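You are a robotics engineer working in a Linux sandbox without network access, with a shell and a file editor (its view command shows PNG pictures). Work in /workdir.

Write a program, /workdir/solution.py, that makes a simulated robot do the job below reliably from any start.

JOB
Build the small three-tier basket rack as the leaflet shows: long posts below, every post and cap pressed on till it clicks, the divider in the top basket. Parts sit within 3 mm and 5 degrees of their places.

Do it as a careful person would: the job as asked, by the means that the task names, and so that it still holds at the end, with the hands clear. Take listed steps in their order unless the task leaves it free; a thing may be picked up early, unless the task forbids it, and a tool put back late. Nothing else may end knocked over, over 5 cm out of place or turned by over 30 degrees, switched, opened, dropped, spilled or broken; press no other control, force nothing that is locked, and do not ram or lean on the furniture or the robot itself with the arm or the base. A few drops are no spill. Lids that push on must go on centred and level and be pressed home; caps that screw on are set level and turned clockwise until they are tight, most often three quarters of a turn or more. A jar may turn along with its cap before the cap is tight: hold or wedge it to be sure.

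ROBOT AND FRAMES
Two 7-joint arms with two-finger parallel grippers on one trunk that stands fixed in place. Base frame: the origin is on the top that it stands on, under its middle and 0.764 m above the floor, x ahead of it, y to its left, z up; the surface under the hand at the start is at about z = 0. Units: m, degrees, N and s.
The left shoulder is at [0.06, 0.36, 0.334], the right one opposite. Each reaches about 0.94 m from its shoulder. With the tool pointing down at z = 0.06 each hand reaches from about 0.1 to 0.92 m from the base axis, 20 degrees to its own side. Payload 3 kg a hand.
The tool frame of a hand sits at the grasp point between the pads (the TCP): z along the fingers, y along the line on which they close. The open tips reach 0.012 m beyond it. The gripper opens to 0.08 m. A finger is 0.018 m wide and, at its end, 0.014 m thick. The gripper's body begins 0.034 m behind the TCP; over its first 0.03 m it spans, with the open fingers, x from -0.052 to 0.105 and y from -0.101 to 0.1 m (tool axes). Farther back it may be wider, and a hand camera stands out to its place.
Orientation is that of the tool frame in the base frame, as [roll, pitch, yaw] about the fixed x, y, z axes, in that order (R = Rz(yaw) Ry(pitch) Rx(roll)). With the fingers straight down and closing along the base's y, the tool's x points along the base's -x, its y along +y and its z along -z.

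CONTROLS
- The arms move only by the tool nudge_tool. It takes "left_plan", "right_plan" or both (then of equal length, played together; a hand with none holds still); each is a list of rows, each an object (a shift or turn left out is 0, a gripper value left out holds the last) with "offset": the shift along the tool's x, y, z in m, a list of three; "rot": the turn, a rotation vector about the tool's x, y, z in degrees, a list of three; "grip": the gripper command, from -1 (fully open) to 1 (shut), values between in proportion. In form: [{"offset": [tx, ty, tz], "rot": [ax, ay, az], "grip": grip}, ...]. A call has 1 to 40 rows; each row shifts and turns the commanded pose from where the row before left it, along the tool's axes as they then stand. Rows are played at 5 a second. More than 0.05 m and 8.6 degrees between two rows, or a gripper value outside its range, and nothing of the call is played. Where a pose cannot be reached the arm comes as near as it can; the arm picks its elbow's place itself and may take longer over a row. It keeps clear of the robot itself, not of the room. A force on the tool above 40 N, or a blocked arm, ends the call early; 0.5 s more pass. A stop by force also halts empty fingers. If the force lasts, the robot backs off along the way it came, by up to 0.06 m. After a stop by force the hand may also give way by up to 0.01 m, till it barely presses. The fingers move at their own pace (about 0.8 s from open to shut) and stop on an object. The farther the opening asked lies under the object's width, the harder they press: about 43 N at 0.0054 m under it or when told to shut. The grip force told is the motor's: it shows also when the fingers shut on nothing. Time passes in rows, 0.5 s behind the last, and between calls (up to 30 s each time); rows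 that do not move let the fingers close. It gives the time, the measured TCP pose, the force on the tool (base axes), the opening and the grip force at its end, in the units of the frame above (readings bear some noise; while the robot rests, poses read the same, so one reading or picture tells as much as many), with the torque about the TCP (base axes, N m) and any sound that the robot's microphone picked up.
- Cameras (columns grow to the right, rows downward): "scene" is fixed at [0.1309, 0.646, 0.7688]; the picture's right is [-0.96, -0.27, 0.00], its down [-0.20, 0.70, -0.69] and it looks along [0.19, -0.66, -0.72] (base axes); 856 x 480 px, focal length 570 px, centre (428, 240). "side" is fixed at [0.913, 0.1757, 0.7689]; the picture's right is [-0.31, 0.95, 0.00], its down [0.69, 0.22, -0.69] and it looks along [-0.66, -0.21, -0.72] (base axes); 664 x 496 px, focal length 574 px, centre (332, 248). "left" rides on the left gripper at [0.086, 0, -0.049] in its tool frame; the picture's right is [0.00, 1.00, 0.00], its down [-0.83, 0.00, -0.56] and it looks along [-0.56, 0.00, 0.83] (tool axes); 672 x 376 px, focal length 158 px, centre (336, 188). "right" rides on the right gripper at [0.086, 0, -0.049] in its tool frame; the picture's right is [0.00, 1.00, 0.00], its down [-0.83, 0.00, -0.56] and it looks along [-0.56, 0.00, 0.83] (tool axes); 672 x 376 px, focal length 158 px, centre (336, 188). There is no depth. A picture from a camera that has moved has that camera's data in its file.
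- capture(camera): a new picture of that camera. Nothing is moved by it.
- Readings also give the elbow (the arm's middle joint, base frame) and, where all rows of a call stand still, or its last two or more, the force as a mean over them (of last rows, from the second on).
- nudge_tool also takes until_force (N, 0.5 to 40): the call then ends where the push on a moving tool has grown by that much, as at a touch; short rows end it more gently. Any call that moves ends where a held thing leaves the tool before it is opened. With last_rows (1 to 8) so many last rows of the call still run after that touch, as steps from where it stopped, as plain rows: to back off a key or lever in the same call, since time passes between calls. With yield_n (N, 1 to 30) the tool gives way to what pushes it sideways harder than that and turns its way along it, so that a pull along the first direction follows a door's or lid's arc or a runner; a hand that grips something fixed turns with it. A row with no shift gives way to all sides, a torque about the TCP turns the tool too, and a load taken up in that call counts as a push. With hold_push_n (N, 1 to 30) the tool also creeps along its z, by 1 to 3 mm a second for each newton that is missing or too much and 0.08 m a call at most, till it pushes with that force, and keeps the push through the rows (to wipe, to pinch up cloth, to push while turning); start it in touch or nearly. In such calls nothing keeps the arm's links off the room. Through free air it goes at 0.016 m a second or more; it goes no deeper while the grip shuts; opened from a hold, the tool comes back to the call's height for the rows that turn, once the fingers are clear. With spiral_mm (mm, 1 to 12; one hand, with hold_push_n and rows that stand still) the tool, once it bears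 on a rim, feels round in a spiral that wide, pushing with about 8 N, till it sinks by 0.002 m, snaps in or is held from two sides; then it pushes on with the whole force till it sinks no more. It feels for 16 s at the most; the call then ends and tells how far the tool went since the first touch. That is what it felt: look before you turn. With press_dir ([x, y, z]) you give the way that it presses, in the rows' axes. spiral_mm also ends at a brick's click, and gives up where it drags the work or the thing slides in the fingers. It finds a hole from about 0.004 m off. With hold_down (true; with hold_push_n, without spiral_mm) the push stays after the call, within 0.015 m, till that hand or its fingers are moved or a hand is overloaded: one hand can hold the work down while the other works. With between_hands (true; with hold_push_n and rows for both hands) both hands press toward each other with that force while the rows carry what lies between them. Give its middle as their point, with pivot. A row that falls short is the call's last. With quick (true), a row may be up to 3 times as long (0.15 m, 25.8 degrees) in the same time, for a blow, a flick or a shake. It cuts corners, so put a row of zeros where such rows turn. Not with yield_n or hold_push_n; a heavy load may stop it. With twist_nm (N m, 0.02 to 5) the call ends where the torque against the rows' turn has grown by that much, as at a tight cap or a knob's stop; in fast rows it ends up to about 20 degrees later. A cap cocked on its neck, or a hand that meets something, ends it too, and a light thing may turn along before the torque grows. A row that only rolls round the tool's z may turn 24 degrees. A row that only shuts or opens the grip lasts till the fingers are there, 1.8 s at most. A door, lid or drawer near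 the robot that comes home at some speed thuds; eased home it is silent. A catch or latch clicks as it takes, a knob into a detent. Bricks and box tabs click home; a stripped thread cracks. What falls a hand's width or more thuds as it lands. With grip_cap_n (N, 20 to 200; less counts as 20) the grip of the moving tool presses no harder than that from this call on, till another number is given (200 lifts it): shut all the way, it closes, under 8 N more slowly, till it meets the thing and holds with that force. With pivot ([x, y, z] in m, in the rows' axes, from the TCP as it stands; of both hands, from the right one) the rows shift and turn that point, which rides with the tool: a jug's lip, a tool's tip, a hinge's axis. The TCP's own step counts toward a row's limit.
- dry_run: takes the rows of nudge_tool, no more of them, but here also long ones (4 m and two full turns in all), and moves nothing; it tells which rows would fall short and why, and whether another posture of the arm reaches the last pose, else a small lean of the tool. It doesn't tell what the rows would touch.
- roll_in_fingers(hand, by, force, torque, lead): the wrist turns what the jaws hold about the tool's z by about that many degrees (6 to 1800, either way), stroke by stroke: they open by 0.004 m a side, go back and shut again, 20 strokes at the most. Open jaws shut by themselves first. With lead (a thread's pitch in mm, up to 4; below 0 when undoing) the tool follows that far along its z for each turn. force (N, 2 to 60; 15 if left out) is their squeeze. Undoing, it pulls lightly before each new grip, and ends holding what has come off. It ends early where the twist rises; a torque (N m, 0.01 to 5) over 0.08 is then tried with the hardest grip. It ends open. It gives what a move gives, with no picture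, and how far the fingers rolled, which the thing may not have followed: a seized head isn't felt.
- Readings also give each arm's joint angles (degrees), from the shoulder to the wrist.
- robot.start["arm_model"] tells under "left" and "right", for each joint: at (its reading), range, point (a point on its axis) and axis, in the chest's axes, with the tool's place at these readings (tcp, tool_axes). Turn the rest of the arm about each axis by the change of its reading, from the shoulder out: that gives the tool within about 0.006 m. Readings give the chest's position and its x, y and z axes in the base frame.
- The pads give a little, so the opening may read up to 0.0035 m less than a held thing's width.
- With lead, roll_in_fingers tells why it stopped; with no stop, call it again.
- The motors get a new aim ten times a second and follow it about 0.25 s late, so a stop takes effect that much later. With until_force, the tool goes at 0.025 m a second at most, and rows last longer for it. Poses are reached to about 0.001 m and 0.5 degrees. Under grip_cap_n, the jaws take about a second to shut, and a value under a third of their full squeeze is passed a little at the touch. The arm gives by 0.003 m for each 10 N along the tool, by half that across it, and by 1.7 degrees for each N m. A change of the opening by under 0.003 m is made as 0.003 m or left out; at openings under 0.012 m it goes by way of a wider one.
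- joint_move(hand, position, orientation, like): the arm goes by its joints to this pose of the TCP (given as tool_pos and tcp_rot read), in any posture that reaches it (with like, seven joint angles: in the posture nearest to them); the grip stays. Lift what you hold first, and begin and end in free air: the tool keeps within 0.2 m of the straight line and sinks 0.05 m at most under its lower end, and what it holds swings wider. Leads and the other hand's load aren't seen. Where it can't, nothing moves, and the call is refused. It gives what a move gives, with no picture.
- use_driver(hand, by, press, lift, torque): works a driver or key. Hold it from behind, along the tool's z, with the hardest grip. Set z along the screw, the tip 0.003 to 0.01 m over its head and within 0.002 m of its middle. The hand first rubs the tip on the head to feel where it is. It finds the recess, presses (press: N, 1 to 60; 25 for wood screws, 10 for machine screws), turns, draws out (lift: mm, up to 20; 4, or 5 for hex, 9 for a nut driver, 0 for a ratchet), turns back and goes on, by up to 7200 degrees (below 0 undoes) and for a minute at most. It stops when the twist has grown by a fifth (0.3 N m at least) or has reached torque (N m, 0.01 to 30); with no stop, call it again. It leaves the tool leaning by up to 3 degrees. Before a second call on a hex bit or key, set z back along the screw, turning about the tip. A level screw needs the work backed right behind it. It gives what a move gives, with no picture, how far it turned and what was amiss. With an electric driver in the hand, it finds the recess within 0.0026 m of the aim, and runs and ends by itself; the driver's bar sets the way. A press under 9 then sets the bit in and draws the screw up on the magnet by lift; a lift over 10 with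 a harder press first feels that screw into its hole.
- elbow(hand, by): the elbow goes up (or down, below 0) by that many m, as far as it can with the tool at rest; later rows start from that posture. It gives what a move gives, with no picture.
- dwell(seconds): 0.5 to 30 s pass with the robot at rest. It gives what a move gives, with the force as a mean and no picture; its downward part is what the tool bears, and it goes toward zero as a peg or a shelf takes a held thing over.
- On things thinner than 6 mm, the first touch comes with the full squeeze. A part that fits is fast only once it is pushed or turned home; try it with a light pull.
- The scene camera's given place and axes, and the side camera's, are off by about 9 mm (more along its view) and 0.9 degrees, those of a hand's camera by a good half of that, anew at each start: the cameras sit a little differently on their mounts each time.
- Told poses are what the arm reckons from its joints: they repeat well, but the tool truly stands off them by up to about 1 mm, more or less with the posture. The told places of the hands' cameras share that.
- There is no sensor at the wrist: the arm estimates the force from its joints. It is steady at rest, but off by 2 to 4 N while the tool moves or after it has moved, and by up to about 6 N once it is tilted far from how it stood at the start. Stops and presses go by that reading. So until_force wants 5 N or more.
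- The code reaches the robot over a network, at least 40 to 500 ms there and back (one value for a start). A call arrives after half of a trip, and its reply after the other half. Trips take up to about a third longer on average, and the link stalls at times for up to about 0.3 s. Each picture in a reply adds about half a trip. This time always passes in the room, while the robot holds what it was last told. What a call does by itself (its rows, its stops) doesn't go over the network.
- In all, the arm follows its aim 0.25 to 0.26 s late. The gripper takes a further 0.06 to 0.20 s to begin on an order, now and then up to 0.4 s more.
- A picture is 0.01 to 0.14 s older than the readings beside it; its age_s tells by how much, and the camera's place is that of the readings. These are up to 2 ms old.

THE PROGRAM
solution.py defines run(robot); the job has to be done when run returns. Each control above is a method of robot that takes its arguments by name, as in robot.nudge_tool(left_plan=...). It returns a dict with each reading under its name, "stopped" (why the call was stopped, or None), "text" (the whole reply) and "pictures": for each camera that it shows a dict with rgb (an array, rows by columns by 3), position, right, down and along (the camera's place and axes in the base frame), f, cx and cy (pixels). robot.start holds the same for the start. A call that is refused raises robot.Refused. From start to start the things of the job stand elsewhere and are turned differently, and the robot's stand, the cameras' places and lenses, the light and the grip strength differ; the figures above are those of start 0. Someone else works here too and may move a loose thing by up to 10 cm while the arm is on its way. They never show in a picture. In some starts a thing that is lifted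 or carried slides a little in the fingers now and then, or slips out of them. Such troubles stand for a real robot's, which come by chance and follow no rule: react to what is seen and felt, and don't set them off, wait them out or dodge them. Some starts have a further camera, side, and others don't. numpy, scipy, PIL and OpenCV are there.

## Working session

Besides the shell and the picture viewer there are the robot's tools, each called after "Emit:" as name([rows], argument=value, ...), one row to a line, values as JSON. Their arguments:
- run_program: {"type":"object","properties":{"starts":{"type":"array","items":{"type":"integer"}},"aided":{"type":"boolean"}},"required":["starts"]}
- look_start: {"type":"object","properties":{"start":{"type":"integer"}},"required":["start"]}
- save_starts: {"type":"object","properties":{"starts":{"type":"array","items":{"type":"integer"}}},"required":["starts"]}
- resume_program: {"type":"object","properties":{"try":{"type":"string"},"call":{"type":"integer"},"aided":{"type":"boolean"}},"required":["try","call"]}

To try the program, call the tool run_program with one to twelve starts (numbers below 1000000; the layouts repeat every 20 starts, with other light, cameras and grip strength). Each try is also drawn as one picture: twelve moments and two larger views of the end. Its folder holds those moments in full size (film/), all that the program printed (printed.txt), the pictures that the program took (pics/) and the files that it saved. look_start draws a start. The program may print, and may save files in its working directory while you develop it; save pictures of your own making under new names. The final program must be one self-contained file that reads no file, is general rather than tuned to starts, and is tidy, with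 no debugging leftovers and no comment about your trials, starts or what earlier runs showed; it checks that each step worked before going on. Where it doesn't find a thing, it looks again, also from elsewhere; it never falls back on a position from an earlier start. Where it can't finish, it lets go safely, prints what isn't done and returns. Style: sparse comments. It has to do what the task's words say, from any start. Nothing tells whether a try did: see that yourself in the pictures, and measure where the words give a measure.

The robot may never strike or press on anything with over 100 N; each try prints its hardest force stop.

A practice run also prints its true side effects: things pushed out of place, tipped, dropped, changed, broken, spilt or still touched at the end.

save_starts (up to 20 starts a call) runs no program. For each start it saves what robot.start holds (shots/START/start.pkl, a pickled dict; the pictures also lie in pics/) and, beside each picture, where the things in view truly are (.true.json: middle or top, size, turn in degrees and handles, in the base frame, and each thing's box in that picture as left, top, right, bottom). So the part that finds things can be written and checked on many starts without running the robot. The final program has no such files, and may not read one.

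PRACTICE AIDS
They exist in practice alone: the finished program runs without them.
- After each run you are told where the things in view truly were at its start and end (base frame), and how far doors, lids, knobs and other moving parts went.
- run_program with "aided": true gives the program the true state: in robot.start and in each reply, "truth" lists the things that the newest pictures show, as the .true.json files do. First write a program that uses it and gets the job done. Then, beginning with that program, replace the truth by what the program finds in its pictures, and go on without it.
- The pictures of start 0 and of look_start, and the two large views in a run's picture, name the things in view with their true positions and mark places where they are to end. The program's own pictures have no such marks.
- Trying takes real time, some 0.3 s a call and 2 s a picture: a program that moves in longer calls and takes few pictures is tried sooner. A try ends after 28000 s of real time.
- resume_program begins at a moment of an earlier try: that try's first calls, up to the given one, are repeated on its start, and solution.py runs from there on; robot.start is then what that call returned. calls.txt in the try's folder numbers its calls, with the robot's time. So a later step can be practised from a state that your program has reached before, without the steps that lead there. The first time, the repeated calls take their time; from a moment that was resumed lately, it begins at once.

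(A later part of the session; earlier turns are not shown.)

```bash
cd /workdir && cat src/f_job.py | tail -n +331; cat tail.py inj.py inj2.py cfg.py mk.sh sh.sh
```

```text
    def shift(self, move):
        """Slides a basket, with all that is built onto it, along the board."""
        arm, basket, by = move.arm, move.part, (move.spot - move.part.T)[:3, 3]
        self.approach(move)
        self.seize(move)
        start = arm.T
        try:
            arm.line(shifted(raised(arm.aim, 0.001), by), step=0.005, until_force=14)
            arm.ease()
        finally:
            for part in self.world.group(basket):
                part.T = shifted(part.T, (arm.T - start)[:3, 3] * (1, 1, 0))
            arm.grip(move.grasp.opening)
        arm.rise(0.05)
        self.survey()

    def roll(self, move):
        """Rolls a part a little way under the shut fingertips."""
        arm, part, by = move.arm, move.part, (move.spot - move.part.T)[:3, 3]
        self.approach(move)
        arm.settle(raised(part.T @ move.grasp.T, 0.005), 0.001)
        if not arm.sink(0.01, 5, step=0.001):
            arm.line(raised(arm.aim, -0.002))
            arm.line(shifted(arm.aim, by), step=0.003, until_force=12)
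        arm.rise(0.035)
        self.survey(unsure=part)

    def let_go(self):
        arm, part = self.arm, self.held
        part.T = arm.T @ self.hold
        arm.ease()
        arm.grip(max(OPENING[part.kind], arm.opening + 0.009))
        self.held = None
        arm.rise(part.span[1] + 0.035 - arm.T[2, 3])

    def put_down(self, spot=None):
        """Puts the held part on the board: at that pose, or wherever there is room, or where it was meant to go."""
        arm, part, world = self.arm, self.held, self.world
        if spot is None:
            spot = world.free_spot(arm, part, inverse(self.hold))[1]
        if spot is None:
            spot = self.spot
        self.trying = spot @ inverse(self.hold)
        self.travel(raised(self.trying, 0.025))
        self.look()
        goal, steady = spot @ inverse(self.hold), lean(spot) < 1 and self.hold[2, 2] < -0.8
        arm.move(raised(goal, 0.02))
        if arm.descend(goal[2, 3] + 0.004):
            arm.sink(0.012, 5, step=0.001)
        self.let_go()
        part.T = settled(part, spot).T
        if not steady:
            return self.survey(unsure=part)
        views = [arm.look()]
        fit([resting(part)], views, world.parts, (6, 4, 2, 2))
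        if absent([part], views, world.parts):
            raise Trouble(f'the {part.kind} does not rest where it was left')

    def hover(self, place, height):
        """Brings the held part that high over its place, with an eye on the rack; tells how well the rack shows."""
        arm, world, hold = self.arm, self.world, self.hold
        bulky = self.held.kind == 'basket'

        def tool(height):
            return raised(world.rack[0].T @ place, height) @ inverse(self.hold)

        def check(views):
            clear = self.track_rack(views)
            if absent(world.rack, views, world.parts, 0.42):
                raise Trouble('the rack is no longer where it was')
            if np.linalg.norm(difference(self.hold, hold)[3:]) > 0.1:
                raise Trouble(f'the {self.held.kind} has swung in the fingers')
            return clear

        if bulky:
            across = (world.rack[0].T[:3, 3] - tool(0)[:3, 3]) * (1, 1, 0)
            check(self.look_from([shifted(tool(height + h), across * k) for k in (1.3, 0.9) for h in (0.045, 0.075)]))
            self.travel(tool(height + 0.03))
            if not arm.descend(tool(height)[2, 3]):
                raise Trouble('the basket met something over the rack')
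            self.look()
            return 0.0
        self.travel(tool(height))
        return check([self.look()])

    def start_on(self, place):
        """Lowers the held part till it has begun to go onto its place on the rack."""
        arm, part, rack = self.arm, self.held, self.world.rack
        entry = ENTRY[part.kind]
        self.trying = rack[0].T @ place @ inverse(self.hold)
        over = max(p.span[1] for p in rack) + 0.012 - (rack[0].T @ place)[2, 3]
        if 'post' in part.kind and over > 0.05:
            self.hover(place, over)
        for offset in SEARCH:
            clear = self.hover(place, entry + 0.016)
            goal = shifted(rack[0].T @ place @ inverse(self.hold), upright(arm.T)[:3, :2] @ offset * 1e-3)
            arm.settle(raised(goal, entry + 0.010), 0.001)
            arm.settle(raised(goal, entry + 0.0035), 0.0004)
            free, hold = arm.push, self.hold
            if arm.sink(0.008, 6, step=0.0006) and arm.push < free + 4:
                # On a miss the rack may tip instead of pushing back, so a picture has to confirm it.
                view = self.look()
                steady = not clear or self.track_rack([view], tilt=3) > 0.7 * clear
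                off = difference(part.T, rack[0].T @ place)
                if steady and np.linalg.norm(off[:2]) < 0.003 and off[2] < entry - 0.002 and np.linalg.norm(off[3:5]) < 0.05:
                    self.hold = hold
                    return
            self.check_grip()
            arm.rise(0.02, step=0.004)
        raise Trouble(f'the {part.kind} does not go on')

    def open_place(self):
        """The easiest open place on the rack for the part as it is held; None if it can be brought to none."""
        world, (kind, slots) = self.world, self.world.to_do[0]
        targets = [world.rack[0].T @ T for T in slots]
        cost, k, spin = world.put(world.room(self.held), self.arm, kind, targets, inverse(self.hold), spare=-0.001)
        return slots[k] @ spin if np.isfinite(cost) and kind == self.held.kind else None

    def mount(self):
        """Brings the held part to one of its open places and pushes it home."""
        arm, part, world = self.arm, self.held, self.world
        kind, clicks, place = part.kind, self.link.clicks, self.open_place()
        if place is None:
            raise Trouble(f'there is no room to set the {kind} as it is held')
        self.start_on(place)
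        for _ in range(3):
            left = difference(arm.T @ self.hold, world.rack[0].T @ place)[2]
            if left < SEATED[kind] or arm.push > 12 or arm.sink(left + 0.001, 5, step=0.0015):
                break
        # The bare footed basket would tip under a push on one corner; its posts are pressed in pairs.
        if kind in ('short post', 'cap') and self.link.clicks == clicks and self.hold[2, 2] < -0.6:
            if not arm.press(30, 0.004) and arm.push < 6:
                raise Trouble(f'the {kind} meets nothing to go onto')
        part.clicked = self.link.clicks > clicks
        self.let_go()
        if kind in ROUND:
            world.attach(part, place)
            views = [arm.look()]
            self.track_rack(views)
            if not part.clicked and absent([part], views, world.parts):
                raise Trouble(f'the {kind} does not stay on')
            return
        views = self.look_round()
        self.track_rack(views)
        part.T = max((part.T, world.rack[0].T @ place), key=lambda T: self.bears_out(part, T, views))
        if self.bears_out(part, part.T, views) < 0.3 or not self.adopt(part):
            world.loose.remove(part)
            raise Trouble(f'the {kind} does not sit in its place')

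    def bears_out(self, part, T, views):
        """Fits the part, starting from that pose, and tells how well it shows."""
        part.T = T
        fit([adrift(part)], views, self.world.parts, (4, 2, 2))
        return share([part], views, self.world.parts)

    def press_pair(self, part):
        """Presses a post or cap home while the other hand holds down the opposite corner."""
        world = self.world
        opposite = max((p for p in world.rack if p.kind == part.kind), key=lambda p: np.linalg.norm(p.middle - part.middle))
        touches = world.touch_both([part, opposite])
        if not touches:
            raise Trouble(f'the hands cannot both get at the {part.kind}s')
        for arm, _, goal in sorted(touches, key=lambda t: t[0] is not self.arm):
            if arm is not self.arm:
                self.arm, self.helper = arm, self.arm
            self.trying = goal
            self.travel(raised(goal, 0.02), 0.0)
        for arm, one, goal in touches:
            arm.settle(raised(goal, 0.004), 0.001)
            if arm.sink(0.008, 5, step=0.001) and arm.push < 3:
                raise Trouble(f'the {one.kind} is not under the fingers')
        for arm, one, _ in touches:
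            if not one.clicked:
                one.clicked = arm.press(35, 0.004)
                one.presses += not one.clicked and arm.push > 30
                arm.ease()
                if one.presses > 1:
                    print(f'A {one.kind} goes no deeper under a firm push, though no click was heard.')
                    one.clicked = True
        for arm, _, _ in touches:
            arm.rise(0.025)
        self.track_rack([self.look()])
        if not (part.clicked and opposite.clicked):
            raise Trouble(f'a {part.kind} did not click')

    def step(self):
        world = self.world
        kind, slots = world.to_do[0]
        if not slots:
            unclicked = [p for p in world.rack if p.kind in ROUND and not p.clicked]
            return self.press_pair(unclicked[0]) if unclicked else world.to_do.pop(0)
        if not self.held:
            move = self.choose()
            self.errand = move.spot is not None
            self.side_moves[len(world.rack)] += self.errand
            if self.errand and move.part.shape.pink:
                return self.shift(move)
            if not move.grasp.opening:
                return self.roll(move)
            fallen = move.part.fallen
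            self.take(move)
            if self.errand and fallen and top_is_free(move.part.kind, held_as(move.part.kind, move.grasp.T)):
                self.hand_over()
                self.errand = self.open_place() is None
            if self.errand:
                return self.put_down(None if fallen else move.spot)
        self.mount()

    def choose(self):
        """The next move: strays are seen to and caps cleared away before the rack grows round them."""
        world, (kind, slots) = self.world, self.world.to_do[0]
        aside = self.side_moves[len(world.rack)] < SIDE_MOVES
        strays = world.strays()
        wanted = [p for p in world.loose if p.kind == kind and p not in strays]
        last_resort = world.rescuing_move if kind in ROUND else world.shifting_move
        move = (aside and next(filter(None, map(world.rescuing_move, strays)), None)
                or aside and len(slots) == len(CORNERS) and world.clearing_move()
                or world.mounting_move(wanted, self.arm)
                or aside and next(filter(None, map(last_resort, wanted)), None))
        if not move:
            raise Trouble(f'no {kind} is within reach')
        return move

    def back_off(self):
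        if self.held and not self.gripped():
            self.world.loose.remove(self.held)
            self.held = None
        for arm in filter(None, (self.helper, self.arm)):
            arm.aim = arm.T
            arm.rise(np.clip(0.3 - arm.T[2, 3], 0.02, 0.04))
        if self.arm:
            self.use(self.arm)

    def recover(self, regrip):
        self.back_off()
        self.survey()
        part = self.held
        if part and part.kind != 'divider' and (regrip or self.errand):
            self.put_down()
            self.survey()

    def build(self):
        world, setbacks = self.world, Counter()
        while world.to_do and setbacks[len(world.rack)] < ATTEMPTS:
            try:
                self.recover(regrip=setbacks[len(world.rack)] % 2 == 0)
                while world.to_do:
                    self.step()
            except (Trouble, self.link.robot.Refused) as trouble:
                print(f'Looking again: {trouble}.')
                setbacks[len(world.rack)] += 1
                if self.trying is not None:
                    world.shunned.append(self.trying)
                self.trying = None

    def finish(self):
        """Puts down what is still held, takes the hands away and tells what is left undone."""
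        for action in (self.back_off, lambda: self.held and self.put_down(), lambda: self.use(None)):
            try:
                action()
            except (Trouble, self.link.robot.Refused) as trouble:
                print(f'While clearing up: {trouble}.')
        left = [f'{kind} ({len(slots) or "not pressed home"})' for kind, slots in self.world.to_do]
        print('Not done: ' + ', '.join(left) + '.' if left else 'The rack is built.')


def run(robot):
    job = Job(robot)
    job.build()
    job.finish()

# ---- development logging (not part of the final program)
import pickle, traceback, time as _time
np.set_printoptions(precision=2, suppress=True, linewidth=200)
_log = []; _views = []; _S = {'n': 0, 'job': None}
def log(*a):
    with open('log.txt', 'a') as f: print(*a, file=f)
def _mm(v): return np.round(np.asarray(v) * 1000, 1)
def _d(A, B):
    d = difference(A, B); return np.r_[d[:3] * 1000, np.degrees(d[3:])].round(1)
_call = Link.call
def call(self, control, **k):
    r = _call(self, control, **k); _S['n'] += 1
    if r['time'] > _S.get('limit', 2000): raise RuntimeError('development time limit')
    h = k.get('hand') or ('left' if 'left_plan' in k else 'right' if 'right_plan' in k or not (_S['job'] and getattr(_S['job'], 'arm', None)) else _S['job'].arm.name)
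    odd = [l for l in r['text'].splitlines() if ':' not in l or not (l.startswith(('left_', 'right_', 'chest', 'time', 'truth', 'things')))]
    odd = [l for l in odd if 'joints allow' not in l]
    log(f"  #{_S['n']} t{r['time']:.0f} {h[0]}{len(k.get(h + '_plan', [])) or control} {_mm(r[h + '_tool_pos'])} F{np.round(r[h + '_ft_force'], 1)} w{r[h + '_gripper_width'] * 1000:.1f}",
        f"u{k['until_force']}" if 'until_force' in k else '', np.round(r[h + '_joint angles']).astype(int) if (len(k.get(h + '_plan', [])) > 8 or control != 'nudge_tool') and 'until_force' not in k else '', ' | '.join(odd)[:200])
    return r
Link.call = call
_look = Arm.look
def look(self):
    b = self.bias.copy(); rob = self.link.robot; cap = rob.capture; got = []
    class P:
        def capture(s, **k): got.append(cap(**k)); return got[0]
    self.link.robot = P()
    try: v = _look(self)
    finally: self.link.robot = rob
    _S['n'] += 1; v.n = _S['n']; v.hand = self.name; v.truth = got[0].get('truth'); v.opening = self.opening; _S['view'] = v
    log(f"  #{_S['n']} look {self.name} bias{_mm(self.bias)}")
    return v
Arm.look = look
def _snap(tag):
    j = _S['job']; v = _S.get('view')
    if v is None or j.world.board is None: return
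    rec = dict(tag=tag, n=v.n, hand=v.hand, opening=v.opening, seat=v.camera.seat.copy(), wood=v.camera.wood, truth=v.truth, told=v.told,
               parts=[(p.kind, p.T.copy(), 'rack' if p in j.world.rack else 'held' if p is j.held else 'loose') for p in j.world.parts],
               extra=[{k: x for k, x in vars(p).items() if k not in ('kind', 'T', 'shape', 'sightings')} for p in j.world.parts],
               arms=[dict({k: x for k, x in vars(a).items() if k not in ('link', 'camera')}, camera=dict(vars(a.camera))) for a in j.world.arms], arm=j.arm and j.arm.name,
               board=dict(vars(j.world.board)), to_do=[(k, list(T)) for k, T in j.world.to_do], hold=j.hold, calls=_S['n'], holders=j.world.holders)
    with open('snaps.pkl', 'ab') as f: pickle.dump(rec, f)
def restore(robot, rec):
    j = Job.__new__(Job); j.link = Link(robot); arms = []; _S['job'] = j; _S['n'] = rec['calls']
    j.link.call('dwell', seconds=0.5)
    for d in rec['arms']:
        a = Arm.__new__(Arm); vars(a).update(d); a.link = j.link; a.camera = Camera(); vars(a.camera).update(d['camera']); arms.append(a)
        if a.aim is None: a.aim = a.T
    w = j.world = World(arms); w.board = Board.__new__(Board); vars(w.board).update(rec['board']); w.to_do = rec['to_do']; w.holders = rec['holders']
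    j.held = j.helper = j.trying = j.spot = None; j.tours = 2; j.side_moves = Counter(); j.errand = False; j.grasped = j.hold = rec['hold']; j.arm = {a.name: a for a in arms}.get(rec['arm'])
    for (k, T, where), extra in zip(rec['parts'], rec['extra']):
        p = Part(k, T); vars(p).update(extra); (w.rack if where == 'rack' else w.loose).append(p)
        if where == 'held': j.held = p
    return j
def _wrap(name, after=None):
    f = getattr(Job, name)
    def g(self, *a, **k):
        _S['job'] = self; t = _time.process_time()
        info = ''
        if a and isinstance(a[0], Move) and a[0].grasp:
            m = a[0]; T = m.part.T @ m.grasp.T
            info = f'{m.part.kind} {_mm(m.part.middle)} {m.arm.name} cost {m.cost:.1f} yaw {np.degrees(np.arctan2(-T[0, 1], T[1, 1])):.0f} pitch {np.degrees(np.arcsin(T[2, 0])):.0f} lean {lean(m.part.T):.0f} open {m.grasp.opening * 1000:.0f}' + (f' spot {_mm(m.spot[:3, 3])} lean {lean(m.spot):.0f}' if m.spot is not None else '')
        if name != 'sight': log(f'{name} {info}')
        hold = self.hold
        try: r = f(self, *a, **k)
        except Trouble as e:
            log(f'TROUBLE in {name}: {e}'); _snap(name + ' trouble'); raise
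        if after: after(self, hold, r)
        _snap(name)
        return r
    setattr(Job, name, g)
_jlook = Job.look
def jlook(j):
    hold = j.hold; v = _jlook(j)
    if j.held: log(f'  sight hold change {_d(j.hold, hold)}'); _snap('sight')
    return v
Job.look = jlook
_track = Job.track_rack
def track(j, views, *a, **k):
    r = _track(j, views, *a, **k); T = j.world.rack[0].T
    log(f'  rack {_mm(T[:3, 3])} {heading(T):.1f} lean {lean(T):.1f} share {r:.2f} views {len(views)}'); return r
Job.track_rack = track
def _mounted(j, *_):
    p = j.world.rack[-1]; log('  mounted', p.kind, 'clicked', p.clicked, f'rack {_mm(j.world.rack[0].T[:3, 3])} {heading(j.world.rack[0].T):.1f}')
_adopt = Job.adopt
def adopt(j, part):
    kind, slots = j.world.to_do[0]
    if kind == part.kind and slots and np.linalg.norm((part.middle - j.world.rack[0].middle)[:2]) < 0.115: log('  note adopt', kind, 'apart', min(round(1000 * apart(kind, j.world.rack[0].T @ T, part.T), 1) for T in slots), _d(part.T, j.world.rack[0].T @ slots[0])[:5])
    return _adopt(j, part)
Job.adopt = adopt
def _lies(j, *_):
    if any(p.sightings or lean(p.T) > 5 for p in j.world.loose): log('  note lies', [(p.kind, _mm(p.middle).round().astype(int).tolist(), round(lean(p.T))) for p in j.world.loose if p.sightings or lean(p.T) > 5])
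def _listed(j, *_):
    log('  parts', [(p.kind, _mm(p.middle).round().astype(int).tolist(), round(lean(p.T))) for p in j.world.loose], 'missing', j.world.missing())
for _n, _a in (('first_survey', None), ('update', None), ('find', _listed), ('take', None), ('put_down', None), ('mount', _mounted), ('let_go', None), ('back_off', None), ('press_pair', None), ('shift', None), ('hand_over', None), ('roll', None), ('survey', _lies), ('recheck', None)):
    if hasattr(Job, _n): _wrap(_n, _a)
_run = run
def run(robot):
    try: experiment(restore(robot, pickle.loads(STATE))) if 'STATE' in globals() else _run(robot)
    except Exception:
        log(traceback.format_exc()); print(traceback.format_exc()[-600:])
    print('cpu', round(_time.process_time()), 'calls', _S['n'])

# ---- development only: let the held part go somewhere on its way
_rng = np.random.default_rng(); _D = {'rows': None}
_call1 = Link.call
def _dropping(self, control, **k):
    j = _S['job']
    key = j and j.arm and f'{j.arm.name}_plan'
    if control != 'nudge_tool' or not j or not j.held or _D['rows'] is None or key not in k or 'until_force' in k or not j.gripped():
        return _call1(self, control, **k)
    rows = k[key]
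    if len(rows) <= _D['rows']:
        _D['rows'] -= len(rows); return _call1(self, control, **k)
    n = _D['rows']; _D['rows'] = None
    rows = [dict(r) for r in rows[:n + 3]]; rows[n]['grip'] = float(1 - (GRIPPED[j.held.kind] + 0.012) / 0.04)
    log(f'  note INJECT {j.held.kind}')
    _call1(self, control, **{key: rows})
    self.reply = dict(_call1(self, control, **{key: [{'grip': 1.0}]}), stopped='the held thing left the tool')
    return self.reply
Link.call = _dropping

# ---- development only: which carries are dropped, and the truth beside the estimates
_N = {'long post': 'long post', 'short post': 'short post', 'post cap': 'cap', 'small basket': 'basket', 'basket divider': 'divider', 'small footed basket': 'footed basket'}
_T = {'last': [], 'count': Counter(), 'dragged': 0}
_look2 = Arm.look
def _look3(self):
    v = _look2(self)
    if v.truth: _T['last'] = v.truth
    return v
Arm.look = _look3
def _true(j, part):
    c = [t for t in _T['last'] if _N.get(t['name']) == part.kind]
    if not c: return ''
    t = min(c, key=lambda t: np.linalg.norm(np.array(t['centre']) - part.middle))
    return f"est {_mm(part.middle)} axis {part.T[:3, 2].round(2)} true {_mm(t['centre'])} " + str({k: v for k, v in t.items() if k not in ('name', 'centre', 'box', 'size', 'foot_top_z', 'handles')})[:150]
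_take2 = Job.take
def _take3(j, move):
    stray = move.part.fallen
    _take2(j, move)
    if stray: log('  note gripped', round(j.arm.opening * 1000, 1), 'as', _d(j.hold, np.eye(4)))
    else:
        key = (move.part.kind, move.spot is not None); _T['count'][key] += 1
        if _T['count'][key] in DROPS.get(key, ()): _D['rows'] = int(_rng.integers(*ROWS))
Job.take = _take3
_app = Job.approach
def _app2(j, move):
    try: return _app(j, move)
    finally:
        if move.part.fallen: log('  truth', _true(j, move.part))
Job.approach = _app2
_sv = Job.survey
def _sv2(j, unsure=None):
    try: return _sv(j, unsure)
    finally:
        for p in j.world.loose:
            if p.sightings and p is not j.held: log('  truth', p.kind, _true(j, p))
Job.survey = _sv2
_choose = Job.choose
def _choose2(j):
    w = j.world; t = _time.process_time()
    if STOP(j): raise RuntimeError('development stop')
    m = FORCE(j)
    if m: log('  note FORCED'); return m
    try: return _choose(j)
    finally: log(f'  planned in {_time.process_time() - t:.0f} s')
Job.choose = _choose2
def force_shift(j):
    w = j.world; group = w.rack; basket = [p for p in group if p.shape.pink][-1]
    for shift in sorted(w.slides(group), key=lambda s: -np.linalg.norm(s))[:6]:
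        moved = [Part(p.kind, shifted(p.T, shift)) for p in group if p is not basket]
        after = Room(w.board, [p for p in w.parts if p not in group] + moved, w.holders)
        choices = [g._replace(T=spin @ g.T) for g in grasps(basket) for spin in spins(basket.kind)]
        move = w.sliding_move(w.room(basket), after, basket, choices, shift)
        if move: log('  note shift by', _mm(shift)); return move
DROPS = {('long post', False): (1, 2, 3, 4)}
ROWS = (9, 22)
World.clearing_move = lambda w: None
_fg = fallen_grasps
def fallen_grasps(part, light):
    return [g if top_is_free(part.kind, held_as(part.kind, g.T)) or g.drawback > LYING else g._replace(drawback=g.drawback + 3) for g in _fg(part, light)]
FORCE = lambda j: None
STOP = lambda j: len(j.world.to_do) < 6
_S['limit'] = 480
#!/bin/sh
cd /workdir; cat src/*.py tail.py $@ > solution.py; python3 -m py_compile solution.py && echo built
show () 
{ 
    awk -v a=$2 -v b=$3 '{ if (match($0,/^  #[0-9]+/)) n=substr($0,4,RLENGTH-3)+0; if (n>=a && n<=b) print }' runs/$1/log.txt | grep -v '#.* look ' | cut -c1-${4:-190}
}
```

```bash
cd /workdir && cat src/c_find.py
```

```text
CELL = 0.002
GRID = np.stack(np.meshgrid(np.arange(0.08, 0.7, CELL), np.arange(-0.6, 0.6, CELL), [0.0], indexing='ij'), -1)[:, :, 0]
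COARSE = GRID[::2, ::2]


def section(views, cells, layers, masks, doubt=0.1):
    """A map of the cells: the mean of the layers over the views that see each, the nearer counting more."""
    total, weights = 0.0, doubt
    for view, layer, mask in zip(views, layers, masks):
        pixels, local = view.project(cells)
        weight = view.read(mask, pixels) * 0.1 / (0.04 + (local ** 2).sum(-1))
        total, weights = total + weight * view.read(layer, pixels), weights + weight
    return (total / weights).astype(np.float32)


def unhidden(views, parts):
    hulls = [hull for part in parts for hull in part.hulls]
    return [view.free * view.uncovered(hulls) for view in views]


def learn_wood(camera, views):
    """Takes the commonest warm colour in front of the robot for the board's."""
    samples = []
    for view in views:
        pixels = view.project(GRID[40:220:2, 100:-100:2] + UP * BOARD_Z)[0]
        warm, red, free = (view.read(image, pixels) for image in (view.warm, view.red, view.free))
        samples.append(np.c_[warm.ravel(), red.ravel()][((free > 0.9) & (red - warm / 2 < 0.12)).ravel()])
    samples = np.vstack(samples)
    camera.wood = np.median(samples[samples[:, 0] > np.percentile(samples[:, 0], 80) - 0.25], 0).tolist()
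    for view in views:
        view.grade()


class Board:
    def __init__(self, views):
        wood = section(views, GRID + UP * BOARD_Z, [v.wood for v in views], [v.free * (1 - v.pink) for v in views])
        wood = ndimage.binary_opening(wood > 0.5)
        labels, count = ndimage.label(ndimage.binary_dilation(wood, iterations=2))
        labels *= wood
        sizes = np.bincount(labels.ravel())[1:]
        if not count or sizes.max() * CELL ** 2 < 0.04:
            raise Trouble('the board is not in sight')
        cells = GRID[labels == sizes.argmax() + 1][:, :2].astype(np.float32)
        middle, size, angle = cv2.minAreaRect(cells)
        quarters = round(angle / 90)
        self.T = pose((*middle, BOARD_Z), turn('z', angle - 90 * quarters))
        self.half = np.roll(size, quarters) / 2
        steps = np.linspace(-1, 1, 15)
        self.top = apply(self.T, [(x * self.half[0], y * self.half[1], 0) for x in steps for y in steps])
        self.leaflet = self.behind(0.01, 25, 0)

    def margin(self, points):
        """How far the points lie inside its edges."""
        return (self.half - abs(apply(inverse(self.T), points)[..., :2])).min(-1)

    def behind(self, gap, slope, skew):
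        """A plane that leans back from beyond the far edge; its x axis points away from the robot."""
        return self.T @ pose((self.half[0] + gap, 0, -BOARD_Z), turn('z', skew) @ turn('y', slope))

    def find_leaflet(self, views, masks):
        """Its plane is the one on which the views agree about the printed pictures."""
        sheet = np.stack(np.meshgrid(0.0, np.arange(-0.2, 0.2, 0.003), np.arange(0.02, 0.24, 0.003)), -1)[:, 0]

        def discord(setting):
            pixels = [v.project(apply(self.behind(*setting), sheet))[0] for v in views]
            seen = np.array([View.read(mask, p) for mask, p in zip(masks, pixels)])
            pink = np.array([View.read(v.pink, p) for v, p in zip(views, pixels)]) * seen
            return 1 - (pink * (pink.sum(0) - pink)).sum() / ((pink ** 2 * (seen.sum(0) - seen)).sum() + 1e-6)

        rough = min(product(np.arange(0.0, 0.08, 0.008), range(15, 41, 5), [0]), key=discord)
        simplex = rough + np.vstack([np.zeros(3), np.diag([0.006, 3, 2])])
        best = optimize.minimize(discord, rough, method='Nelder-Mead',
                                 options={'initial_simplex': simplex, 'xatol': 0.1, 'fatol': 1e-3})
        if best.fun < 0.3:
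            self.leaflet = self.behind(*best.x)

    def ground(self, points):
        """The height of the board or the table under the points."""
        return np.where(self.margin(points) > -0.002, BOARD_Z, 0.0)

    def headroom(self, points):
        """Distances from the ground, and from the leaflet and whatever may stand behind and beside the board."""
        x, y, z = np.moveaxis(apply(inverse(self.T), points), -1, 0)
        clutter = np.maximum(np.minimum(self.half[0] - x, self.half[1] - abs(y)) + 0.045, z - 0.06)
        ends = (self.half[1] + 0.1 - abs(y)) * 0.87 + z * 0.5
        around = np.minimum.reduce([clutter, ends, -apply(inverse(self.leaflet), points)[..., 0]])
        return points[..., 2] - self.ground(points), np.maximum(around, z - 0.36)


def basket_spots(views, z):
    """Poses at which a pink rim seems to lie at height z, the likeliest first."""
    pink = section(views, COARSE + UP * z, [v.solid_pink for v in views], [v.free for v in views])
    offsets = np.stack(np.meshgrid(*[np.arange(-36, 37) * 2 * CELL] * 2, indexing='ij'), -1)
    yaws, scores = np.arange(0, 180, 3), []
    for yaw in yaws:
        outside = (abs(offsets @ turn('z', yaw)[:2, :2]) - RIM).max(-1)
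        rim, around = (outside < 0) & (outside > -0.02), (outside > 0.002) & (outside < 0.018)
        scores.append(cv2.filter2D(pink ** 2, -1, rim / rim.sum() - around / around.sum()))
    best, which, spots = np.max(scores, 0), np.argmax(scores, 0), []
    while best.max() > 0.3 and len(spots) < 6:
        cell = np.unravel_index(best.argmax(), best.shape)
        spots.append(pose(COARSE[cell] + UP * z, turn('z', yaws[which[cell]])))
        best[np.linalg.norm(COARSE - COARSE[cell], axis=-1) < 0.12] = 0
    return spots


def standing(kind, T):
    """A basket that stands level on the board, about at that pose."""
    return Part(kind, pose((*T[:2, 3], BOARD_Z + SHAPES[kind].height), turn('z', heading(T))))


def resting(*parts):
    """A body for parts that lie on a level top: free to slide, and to turn unless that changes nothing."""
    spin = 0.01 if parts[0].kind in ROUND and lean(parts[0].T) < 5 else 5
    return Body(parts, (5, 5, 0.5, 0.01, 0.01, spin))


def nearest(views, point, count):
    sees = [v for v in views if v.read(v.free, v.project(np.array([[point]]))[0])[0, 0] > 0.9]
    return sorted(sees, key=lambda v: np.linalg.norm(v.T[:3, 3] - point))[:count]


def white_spots(views, board, hidden_by):
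    """Round and slim white patches just over the board: (place, heading, slim)."""
    masks = [mask * (1 - v.pink) * cv2.erode(1 - v.uncovered([board.top]), np.ones((7, 7)))
             for v, mask in zip(views, unhidden(views, hidden_by))]
    white = section(views, GRID + UP * (BOARD_Z + 0.008), [v.white for v in views], masks)
    offsets = np.stack(np.meshgrid(*[np.arange(-24, 25) * CELL] * 2, indexing='ij'), -1)

    def contrast(core, around):
        return cv2.filter2D(white, -1, core / core.sum() - around / around.sum())

    radius, yaws = np.linalg.norm(offsets, axis=-1), np.arange(0, 180, 7.5)
    blobs = contrast(radius < 0.007, (radius > 0.012) & (radius < 0.02))[None]
    bars = [abs(offsets @ turn('z', yaw)[:2, :2]).transpose(2, 0, 1) for yaw in yaws]
    bars = np.array([contrast((u < 0.045) & (v < 0.004), (u < 0.045) & (v > 0.011) & (v < 0.018)) for u, v in bars])
    spots = []
    for scores, least, spacing in ((blobs, 0.18, 7), (bars, 0.25, 21)):
        best = scores.max(0)
        for i, j in zip(*np.nonzero((best == ndimage.maximum_filter(best, spacing)) & (best > least))):
            spots.append((GRID[i, j] + UP * BOARD_Z, yaws[scores[:, i, j].argmax()], scores is bars))
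    return spots


def overlap(a, b):
    """Whether two parts would take up much of the same room."""
    gaps = cKDTree(apply(a.T, a.shape.skin)).query(apply(b.T, b.shape.skin))[0]
    return (gaps < 0.005).mean() > 0.3


def adrift(part):
    """A body for a part that may lie in any way."""
    return Body([part], (5, 5, 5, 8, 8, 0.01 if part.kind in ROUND else 8), pose(part.middle, part.T[:3, :3]))


def merit(part, body, views, scene, reaches):
    """Fits the part, and tells by how much the views bear it out; below 0 if they do not."""
    close = nearest(views, part.middle, 8)
    fit([body(part)], close, scene, reaches)
    seen, expected = support([part], close, scene)
    return seen - 0.42 * (expected + 10)


def find_standing(views, board, scene, wanted):
    """Tries each wanted kind upright at each white spot, and keeps what the views bear out best."""
    found, wanted = [], [kind for kind in wanted if kind != 'basket']
    spots = white_spots(views, board, [p for p in scene if not p.shape.pink]) if wanted else []
    tried = [Part(kind, pose(spot, turn('z', yaw))) for spot, yaw, slim in spots
             for kind in sorted(set(wanted)) if slim == (kind == 'divider')]
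    for rating, part in sorted(((merit(p, resting, views, scene, (4, 2)), p) for p in tried), key=lambda r: -r[0]):
        if rating > 0 and part.kind in wanted and not any(overlap(other, part) for other in found):
            found.append(part)
            wanted.remove(part.kind)
    return found


def unexplained(views, board, scene, pink):
    """Rates the space over the board by how well the views bear out a further part of that colour in each cell."""
    if pink:
        layers, masks = [4 * v.solid_pink - 3 for v in views], unhidden(views, scene)
    else:
        backdrop = [board.top] + [hull for p in scene if p.shape.pink for hull in p.hulls]
        layers = [v.white - 3 * v.wood - 0.5 * v.pink for v in views]
        masks = [mask * (1 - v.uncovered(backdrop, 0))
                 for v, mask in zip(views, unhidden(views, [p for p in scene if not p.shape.pink]))]
    layers = [cv2.dilate(layer, np.ones((3, 3))) for layer in layers]
    space = np.stack([section(views, COARSE + UP * z, layers, masks, 2.0) for z in np.arange(0, 0.33, 2 * CELL)], -1)
    return np.where(board.margin(COARSE)[..., None] > -0.08, space, -1)


def likely_poses(kind, space, count=6):
    """Distinct poses at which the part would fill well rated cells, found by climbing from many random ones."""
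    rng, cells = np.random.default_rng(0), np.argwhere(space > 0.7 * max(space.max(), 0.3))
    if not len(cells):
        return []
    middle = Part(kind, np.eye(4)).middle
    probes = rng.permutation(SHAPES[kind].skin)[:80] - middle
    probes -= np.clip(probes, -0.002, 0.002)

    def rate(places, turns):
        points = places[:, None] + probes @ turns.transpose(0, 2, 1) - COARSE[0, 0]
        return ndimage.map_coordinates(space, points.transpose(2, 0, 1) / (2 * CELL), order=1, cval=-1).mean(1)

    turns = Rotation.from_quat(rng.normal(size=(20000, 4))).as_matrix()
    places = COARSE[0, 0] + rng.choice(cells, len(turns)) * 2 * CELL - (turns @ rng.choice(probes, len(turns))[..., None])[..., 0]
    rating = rate(places, turns)
    for step in np.geomspace(1, 0.05, 150):
        best = np.argsort(-rating)[:400]
        places, turns, rating = places[best], turns[best], rating[best]
        moved = places + rng.normal(size=places.shape) * 0.008 * step
        turned = Rotation.from_rotvec(rng.normal(size=places.shape) * 0.15 * step).as_matrix() @ turns
        new = rate(moved, turned)
        better = new > rating
        places[better], turns[better], rating[better] = moved[better], turned[better], new[better]
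    poses = []
    for i in np.argsort(-rating):
        T = pose(places[i] - turns[i] @ middle, turns[i])
        if rating[i] > 0.05 and len(poses) < count and all(apart(kind, T, other) > 0.015 for other in poses):
            poses.append(T)
    return poses


def apart(kind, A, B):
    """How far a part's corners lie from each other in the two poses, its symmetries aside."""
    corners = np.outer([0, LENGTH[kind]], UP) if kind in ROUND else SHAPES[kind].vertices
    return min(np.linalg.norm(apply(A @ pose(rotation=turn('z', yaw)), corners) - apply(B, corners), axis=1).max()
               for yaw in (0, 180))


def find_fallen(views, board, scene, wanted):
    """Finds wanted parts in whatever way they lie."""
    found, wanted = [], list(wanted)
    for pink in (True, False):
        while kinds := sorted({kind for kind in wanted if (kind == 'basket') == pink}):
            known = scene + found
            space = unexplained(views, board, known, pink)
            tried = [Part(kind, T) for kind in kinds for T in likely_poses(kind, space)]
            tried += [Part(p.kind, p.T @ pose(UP * (LENGTH[p.kind] - SPIGOT), turn('x', 180)))
                      for p in tried if 'post' in p.kind]
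            rated = [(merit(p, adrift, views, known, (8, 8, 5, 3, 2) if pink else (5, 3, 2)), p) for p in tried]
            rated = [(rating, p) for rating, p in rated
                     if rating > 0 and p.span[0] > board.ground(p.middle) - 0.006 and not any(overlap(q, p) for q in known)]
            if not rated:
                break
            found.append(max(rated, key=lambda r: r[0])[1])
            wanted.remove(found[-1].kind)
    return found


def hole(cap, view):
    """How plainly the view shows the hole in a cap's foot; below 0 if it should and does not."""
    if unit(cap.T[:3, 3] - view.T[:3, 3]) @ cap.T[:3, 2] < 0.3:
        return 0.0
    pixels = view.project(apply(cap.T, [[(0, 0, 0)] + lathe([(0.0075, 0)], sides=8)]))[0]
    light = np.log(view.read(view.rgb, pixels)[0].mean(1) + 10)
    return np.clip(np.median(light[1:]) - light[0], 0, 0.6) - 0.2


def right_way_up(cap, views, scene):
    """A cap looks much the same standing, lying and resting on its dome, so all are tried."""
    ways = [np.eye(3), turn('y', 180)] + [turn('z', yaw) @ turn('y', tilt) for tilt in (90, 135) for yaw in range(0, 360, 45)]
    tried = [Part('cap', pose(cap.middle - axes[:, 2] * LENGTH['cap'] / 2, axes)) for axes in ways]
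    others = [p for p in scene if p is not cap]
    ratings = np.array([merit(p, adrift, views, others, (3, 2)) for p in tried])
    ratings += [12 * sum(hole(p, view) for view in views) for p in tried]
    ratings[0] *= 1.1
    cap.T = tried[ratings.argmax()].T


def bed(part, views, scene):
    """Sets a part onto the board, the table or a basket's floor, and squares it if it lies about so."""
    axis = part.T[:3, 2]
    square = unit(axis * (1, 1, 0)) if part.kind in ROUND and lean(part.T) > 45 else UP
    swing = Rotation.align_vectors([square], [axis])[0].as_matrix()
    level = Part(part.kind, pose(part.middle, swing) @ pose(-part.middle) @ part.T)
    floors = [BOARD_Z, 0.0] + [p.span[0] + FLOOR for p in scene if p is not part and p.covers(part.middle)]
    for T in (raised(way.T, z - way.span[0]) for way in (level, part) for z in floors):
        if apart(part.kind, T, part.T) < 0.0035:
            part.T = T
            return fit([resting(part)], nearest(views, part.middle, 8), scene, (3, 2))
```

```bash
cd /workdir && cat src/b_vision.py; cat lg.py
```

```text
CAMERA = pose((0.086, 0, -0.049), turn('y', -34.2) @ turn('z', 90))
PALM_EDGE = (0.021, 0, -0.033)
SWELL = 0.5
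HOLD_DOUBT = {'long post': (0.5, 0.5, 0.2, 0.3, 1.5, 0.01), 'short post': (0.5, 0.5, 0.2, 0.3, 1.5, 0.01),
              'cap': (0.2, 0.3, 1, 0.3, 1, 0.01), 'basket': (3, 1.5, 2, 3, 3, 1), 'divider': (1, 0.7, 1.5, 0.5, 3, 0.5),
              'sideways': (1, 0.3, 1.5, 0.3, 3, 0.01)}


class Camera:
    """What is learnt about a hand camera: its true seat on the mount, and the board's colour in it."""

    def __init__(self):
        self.seat = np.eye(4)
        self.wood = (0.6, 0.26)


class View:
    def __init__(self, picture, camera, opening):
        u, _, vt = np.linalg.svd(np.array([picture['right'], picture['down'], picture['along']]).T)
        self.told = pose(picture['position'], u @ vt)
        self.tool = self.told @ inverse(CAMERA)
        self.camera = camera
        self.f, self.centre = picture['f'], np.array([picture['cx'], picture['cy']]) - 0.5
        self.rgb = picture['rgb'].astype(np.float32)
        logs = np.log(cv2.GaussianBlur(self.rgb, (0, 0), 0.6) + 3)
        self.warm, self.red = logs[..., 0] - logs[..., 2], logs[..., 0] - logs[..., 1]
        self.fingers = np.array([box(*b) for b in finger_boxes(opening)]).reshape(2, -1, 3)
        self.grade()

    @property
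    def T(self):
        return self.told @ self.camera.seat

    def grade(self):
        """Rates each pixel as basket pink, as white plastic, as wood and as free of the hand."""
        warm, red = self.warm - self.camera.wood[0], self.red - self.camera.wood[1]
        self.pink = np.clip((red - warm / 2 - 0.22) / 0.3, 0, 1)
        self.solid_pink = cv2.morphologyEx(self.pink, cv2.MORPH_CLOSE, np.ones((5, 5)))
        self.white = np.clip((-warm - 0.12) / 0.26, 0, 1) * np.clip(1 - self.pink * 2, 0, 1)
        self.white *= np.clip((self.rgb.mean(2) - 25) / 20, 0, 1) * np.clip((warm + 1.0) / 0.15, 0, 1)
        self.wood = np.exp(-(warm / 0.22) ** 4 - ((red - warm / 2) / 0.1) ** 4)
        self.free = self.uncovered([apply(self.tool, finger) for finger in self.fingers])
        self.free[int(self.project(apply(self.tool, PALM_EDGE))[0][1]):] = 0

    def uncovered(self, hulls, margin=1):
        mask = np.ones(self.warm.shape, np.float32)
        for hull in hulls:
            pixels, local = self.project(hull)
            pixels = pixels[local[:, 2] > 0.01]
            if len(pixels):
                cv2.fillConvexPoly(mask, cv2.convexHull(pixels.round().astype(np.int32)), 0)
        return cv2.erode(mask, np.ones((3, 3)), iterations=margin)

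    def project(self, points):
        local = apply(inverse(self.T), points)
        depth = local[..., 2]
        pixels = local[..., :2] / np.maximum(depth, 1e-3)[..., None] * self.f + self.centre
        return np.where(depth[..., None] > 0.01, pixels, -999.0), local

    @staticmethod
    def read(image, pixels, method=cv2.INTER_LINEAR):
        pixels = np.clip(pixels, -999, 9999).astype(np.float32)
        return cv2.remap(image, pixels[..., 0], pixels[..., 1], method)


def outline(view, part, scene):
    """The part's edges that the view should show: points, tangent-plane normals, weights, crease flags."""
    eye = apply(inverse(part.T), view.T[:3, 3])
    rows = []
    for index, solid in enumerate(part.shape.solids):
        point, step, first, second = solid.edges.transpose(1, 0, 2)
        a, b = ((point - eye) * first).sum(1), ((point - eye) * second).sum(1)
        normal = unit(first * abs(b)[:, None] + second * abs(a)[:, None])
        rows.append(np.c_[point, step, normal, np.full(len(a), index)][a * b < 0])
    point, step, facing = part.shape.creases.transpose(1, 0, 2)
    shows = (unit(eye - point) * facing).sum(1) > 0.25
    rows.append(np.c_[point, step, unit(np.cross(step, point - eye)), np.full(len(step), -1)][shows])
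    rows = np.vstack(rows)
    owner, points, normals = rows[:, 9], apply(part.T, rows[:, :3]), rows[:, 6:9] @ part.T[:3, :3].T
    rays = points - view.T[:3, 3]
    reach = np.linalg.norm(rays, axis=1)
    weights = np.linalg.norm(np.cross(rows[:, 3:6] @ part.T[:3, :3].T, unit(rays)), axis=1) / reach * view.f
    keep = view.read(view.free, view.project(points)[0][None])[0] > 0.9
    beside, middle = rays + normals * (2.0 * reach / view.f)[:, None], part.middle
    for other in [part] + [p for p in scene if p is not part]:
        local = inverse(other.T)
        eye = apply(local, view.T[:3, 3])
        if other is not part and other.contains(middle):
            ways = beside @ local[:3, :3].T
            crossing = eye[:2] - ways[:, :2] * eye[2] / ways[:, 2:]
            keep &= (eye[2] + ways[:, 2] > 0) | (abs(crossing) < MOUTH[:2]).all(1)
            continue
        for index, solid in enumerate(other.shape.solids):
            test = keep & (owner != index) & ((owner >= 0) | (index > 1)) if other is part else keep
            entry = solid.entry(eye, beside[test] @ local[:3, :3].T)
            blends = (other.shape.pink == part.shape.pink) & (owner[test] >= 0)
            keep[np.flatnonzero(test)[entry < np.where(blends, np.inf, 1.0)]] = False
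    return points[keep], normals[keep], np.minimum(weights[keep], 3.0) / 3.0, owner[keep] < 0


class Edges:
    """A part's edges in one view, each with the place where the picture shows it."""

    def __init__(self, view, part, scene, reach):
        self.view, self.part, self.swell = view, part, 0.0
        points, normals, self.expected, crease = outline(view, part, scene)
        self.points, self.outer = apply(inverse(part.T), points), ~crease
        self.normal = unit((normals @ view.T[:3, :3])[:, :2])
        self.found, self.weight = view.project(points)[0], np.zeros(len(points))
        if not len(points):
            return
        steps = np.arange(-reach - 2, reach + 2.01, 0.5)
        line = self.found[:, None] + self.normal[:, None] * steps[:, None]
        tangent = (self.normal[:, ::-1] * (1, -1))[:, None]
        colour = sum(view.read(view.rgb, line + tangent * k, cv2.INTER_CUBIC) for k in (-0.8, 0, 0.8)) / 3
        match = view.read(view.pink if part.shape.pink else view.white, line)
        inside, outside = match[:, :-8], match[:, 8:]
        # A change of brightness alone may be shading, so it counts for little at an outline.
        own = unit(colour[:, :-8])
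        change = colour[:, 6:-2] - colour[:, 2:-6]
        change -= np.where(crease, 0.0, 0.75)[:, None, None] * own * (change * own).sum(2, keepdims=True)
        strength = np.linalg.norm(change, axis=2) * 100 / (colour[:, 4:-4].mean(2) + 30)
        gate = np.clip(inside * 2, 0, 1) * np.clip(0.35 + 1.5 * (inside - outside), 0, 1)
        gate[crease] = np.minimum(inside, outside)[crease]
        peak = (strength[:, 1:-1] >= strength[:, :-2]) & (strength[:, 1:-1] > strength[:, 2:])
        sure = (gate * strength ** 2 / (strength ** 2 + 8.0 ** 2))[:, 1:-1] * peak
        best = (sure * np.exp(-0.5 * (steps[5:-5] / reach) ** 2)).argmax(1)
        i = np.arange(len(best))
        a, b, c = (strength[i, best + k] for k in range(3))
        offset = steps[best + 5] + np.clip(0.25 * (a - c) / np.minimum(a - 2 * b + c, -1e-6), -0.25, 0.25)
        self.found = self.found + self.normal * offset[:, None]
        self.weight = self.expected * sure[i, best] * np.where(crease, 0.6, 1.0)

    def errors(self):
        """Pixel errors, the edge points, and the errors' gradients by those points."""
        points = apply(self.part.T, self.points)
        pixels, local = self.view.project(points)
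        depth = np.maximum(local[:, 2:], 0.01)
        gradient = np.c_[self.normal, -(self.normal * local[:, :2]).sum(1, keepdims=True) / depth] * self.view.f / depth
        return ((pixels - self.found) * self.normal).sum(1), points, gradient @ self.view.T[:3, :3].T


class Body:
    """Parts that move as one in a fit, with the doubt in their pose (mm and degrees, about the given frame)."""

    def __init__(self, parts, doubt, frame=None, shown=None):
        self.parts, self.shown = parts, parts if shown is None else shown
        self.start = self.T = pose(parts[0].middle) if frame is None else frame
        scale = np.r_[np.full(3, 1e-3), np.full(3, np.pi / 180)] * doubt
        self.stiffness = np.kron(np.eye(2), self.T[:3, :3]).T / scale[:, None]

    def move(self, step):
        moved = displaced(self.T, step)
        for part in self.parts:
            part.T = moved @ inverse(self.T) @ part.T
        self.T = moved


def fit(bodies, views, scene, reaches=(5, 3, 2, 2), cameras=()):
    """Moves the bodies (and reseats the cameras) till their edges lie on those in the views."""
    size = 6 * (len(bodies) + len(cameras))
    seat_stiffness = np.diag(1 / np.array([0.006, 0.006, 0.012, 0.012, 0.012, 0.012]))
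    for reach in reaches:
        edges = [(i, Edges(v, p, scene, reach)) for i, b in enumerate(bodies) for p in b.shown for v in views]
        for width in (0.6 * reach, 0.35 * reach, 0.2 * reach):
            H, g = np.zeros((size, size)), np.zeros(size)
            priors = [(b.stiffness, difference(b.T, b.start)) for b in bodies]
            priors += [(seat_stiffness, difference(c.seat, np.eye(4))) for c in cameras]
            for i, (stiffness, strain) in enumerate(priors):
                H[6 * i:6 * i + 6, 6 * i:6 * i + 6] = stiffness.T @ stiffness
                g[6 * i:6 * i + 6] = stiffness.T @ stiffness @ strain
            for i, e in edges:
                error, points, gradient = e.errors()
                J = np.zeros((len(error), size))
                J[:, 6 * i:6 * i + 6] = np.c_[gradient, np.cross(points - bodies[i].T[:3, 3], gradient)]
                if e.view.camera in cameras:
                    k, axes = 6 * (len(bodies) + cameras.index(e.view.camera)), e.view.told[:3, :3]
                    J[:, k:k + 6] = -np.c_[gradient @ axes, np.cross(points - e.view.T[:3, 3], gradient) @ axes]
                weight = e.weight / (1 + ((error + e.swell * e.outer) / width) ** 2) / (0.22 * reach) ** 2
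                # Blur swells an outline by an amount that depends on its background; that is fitted out.
                outer = weight * e.outer
                firmness, pull = outer.sum() + SWELL ** -2, J.T @ outer
                e.swell = -(outer @ error) / firmness
                H += J.T @ (J * weight[:, None]) - np.outer(pull, pull) / firmness
                g += J.T @ (error * weight) + pull * e.swell
            step = -np.linalg.solve(H, g)
            for i, body in enumerate(bodies):
                body.move(step[6 * i:6 * i + 6])
            for i, camera in enumerate(cameras, len(bodies)):
                camera.seat = displaced(camera.seat, step[6 * i:6 * i + 6])


def support(parts, views, scene):
    """How much of the parts' outline the views confirm, and how much they should show (in 3 px lengths)."""
    seen = expected = 0.0
    for e in (Edges(view, part, scene, 2) for part in parts for view in views):
        good = np.clip(2.2 * e.weight, 0, e.expected) * np.exp(-(e.errors()[0] / 1.1) ** 4)
        seen, expected = seen + good[e.outer].sum(), expected + e.expected[e.outer].sum()
    return seen, expected


def share(parts, views, scene):
    seen, expected = support(parts, views, scene)
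    return seen / (expected + 2.0)


def absent(parts, views, scene, least=0.35):
    """Whether the views should show the parts, and do not."""
    seen, expected = support(parts, views, scene)
    return seen < least * (expected - 7)


def slide(view, post):
    """How far along itself a held post is off: its shoulder, in the hand's shadow, ends in a step to light."""
    front = unit(apply(inverse(post.T), view.T[:3, 3]) * (1, 1, 0)) * RADIUS[post.kind]
    shifts = np.arange(-0.012, 0.006, 0.0001)
    heights = (LENGTH[post.kind] - SPIGOT - CHAMFER + shifts)[:, None] * UP
    lines = np.array([turn('z', yaw) @ front + heights for yaw in range(-15, 16, 5)])
    light = np.log(view.read(view.rgb.mean(2), view.project(apply(post.T, lines))[0], cv2.INTER_CUBIC).mean(0) + 20)
    step = -ndimage.gaussian_filter1d(light, 5, order=1)
    return shifts[step.argmax()] if step.max() > 0.002 else 0.0


def fit_held(view, part, scene):
    """Measures a part in the fingers, where it may have slid or swung."""
    start, best = inverse(view.tool) @ part.T, (-1.0, part.T)
    sideways = part.kind in ROUND and start[2, 2] > -0.8
    doubt, handicap, enough = (HOLD_DOUBT['sideways'], 0.04, 0.8) if sideways else (HOLD_DOUBT[part.kind], 0.25, 0.4)
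    for swing in (0,) if part.kind == 'cap' else (0, -6, 6, -12, 12, -20, 20, -32, 32):
        part.T = view.tool @ pose(rotation=turn('y', swing)) @ start
        for _ in range(2):
            if 'post' in part.kind and not sideways:
                part.T = part.T @ pose(UP * slide(view, part))
            fit([Body([part], doubt, upright(view.tool, part.T[:3, 2]))], [view], scene, (8, 5, 3, 2))
        best = max(best, (share([part], [view], scene) - handicap * bool(swing), part.T), key=lambda b: b[0])
        if best[0] > enough and not swing:
            break
    part.T = best[1]
# python3 lg.py RUN [all] : compact event log
import sys,re,glob
for d in [f'/workdir/runs/{sys.argv[1]}_start{s}' for s in sys.argv[2:]] or sorted(glob.glob(f'/workdir/runs/{sys.argv[1]}*')):
    print('==',d.split('/')[-1]); out=[]; last=''
    try: L=open(d+'/log.txt').read().splitlines()
    except OSError: continue
    for l in L:
        m=re.match(r'  #(\d+) t(\d+)',l)
        if m:
            last=f'#{m[1]}'
            if 'heard' in l: out.append('*'+l.split('heard:')[1].split('|')[0].strip())
            if 'stopped' in l and 'as much as was asked' not in l: out.append(f'[{last} '+l[l.index('stopped'):][:90]+']')
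        elif l.startswith('take'):
            w=l.split(); out.append(f"\n{last} take {l[5:].split('[')[0]}{'L' if 'left' in l else 'R'} c{w[w.index('cost')+1]}")
        elif l.startswith('  sight'):
            v=[float(x) for x in l.split('[')[1].split(']')[0].split()]; big=max(map(abs,v[:3]))>1.5 or max(map(abs,v[3:]))>2
            out.append('s'+(str(v) if big else ''))
        elif l.startswith('  mounted'):
            out.append('ok')
        elif l.startswith('TROUBLE'): out.append(f'\n{last} '+l)
        elif l.startswith(('shift','roll','hand_over')): out.append('\n'+last+' '+l[:60])
        elif l.startswith(('put_down','press_pair')): out.append(('\n'+last+' ' if l[1]=='r' else '')+l.strip())
        elif l.startswith('  parts'): out.append('upd missing'+l.split('missing')[1])
        elif l.startswith('Traceback') or 'Error' in l: out.append('\n'+l)
        elif l.startswith('  note dry'): out.append('d')
        elif l.startswith('  note'): out.append(l[6:])
    print(' '.join(out)); print('end',[l[:14] for l in L if l.startswith('  #') and ' t' in l][-1:])
```

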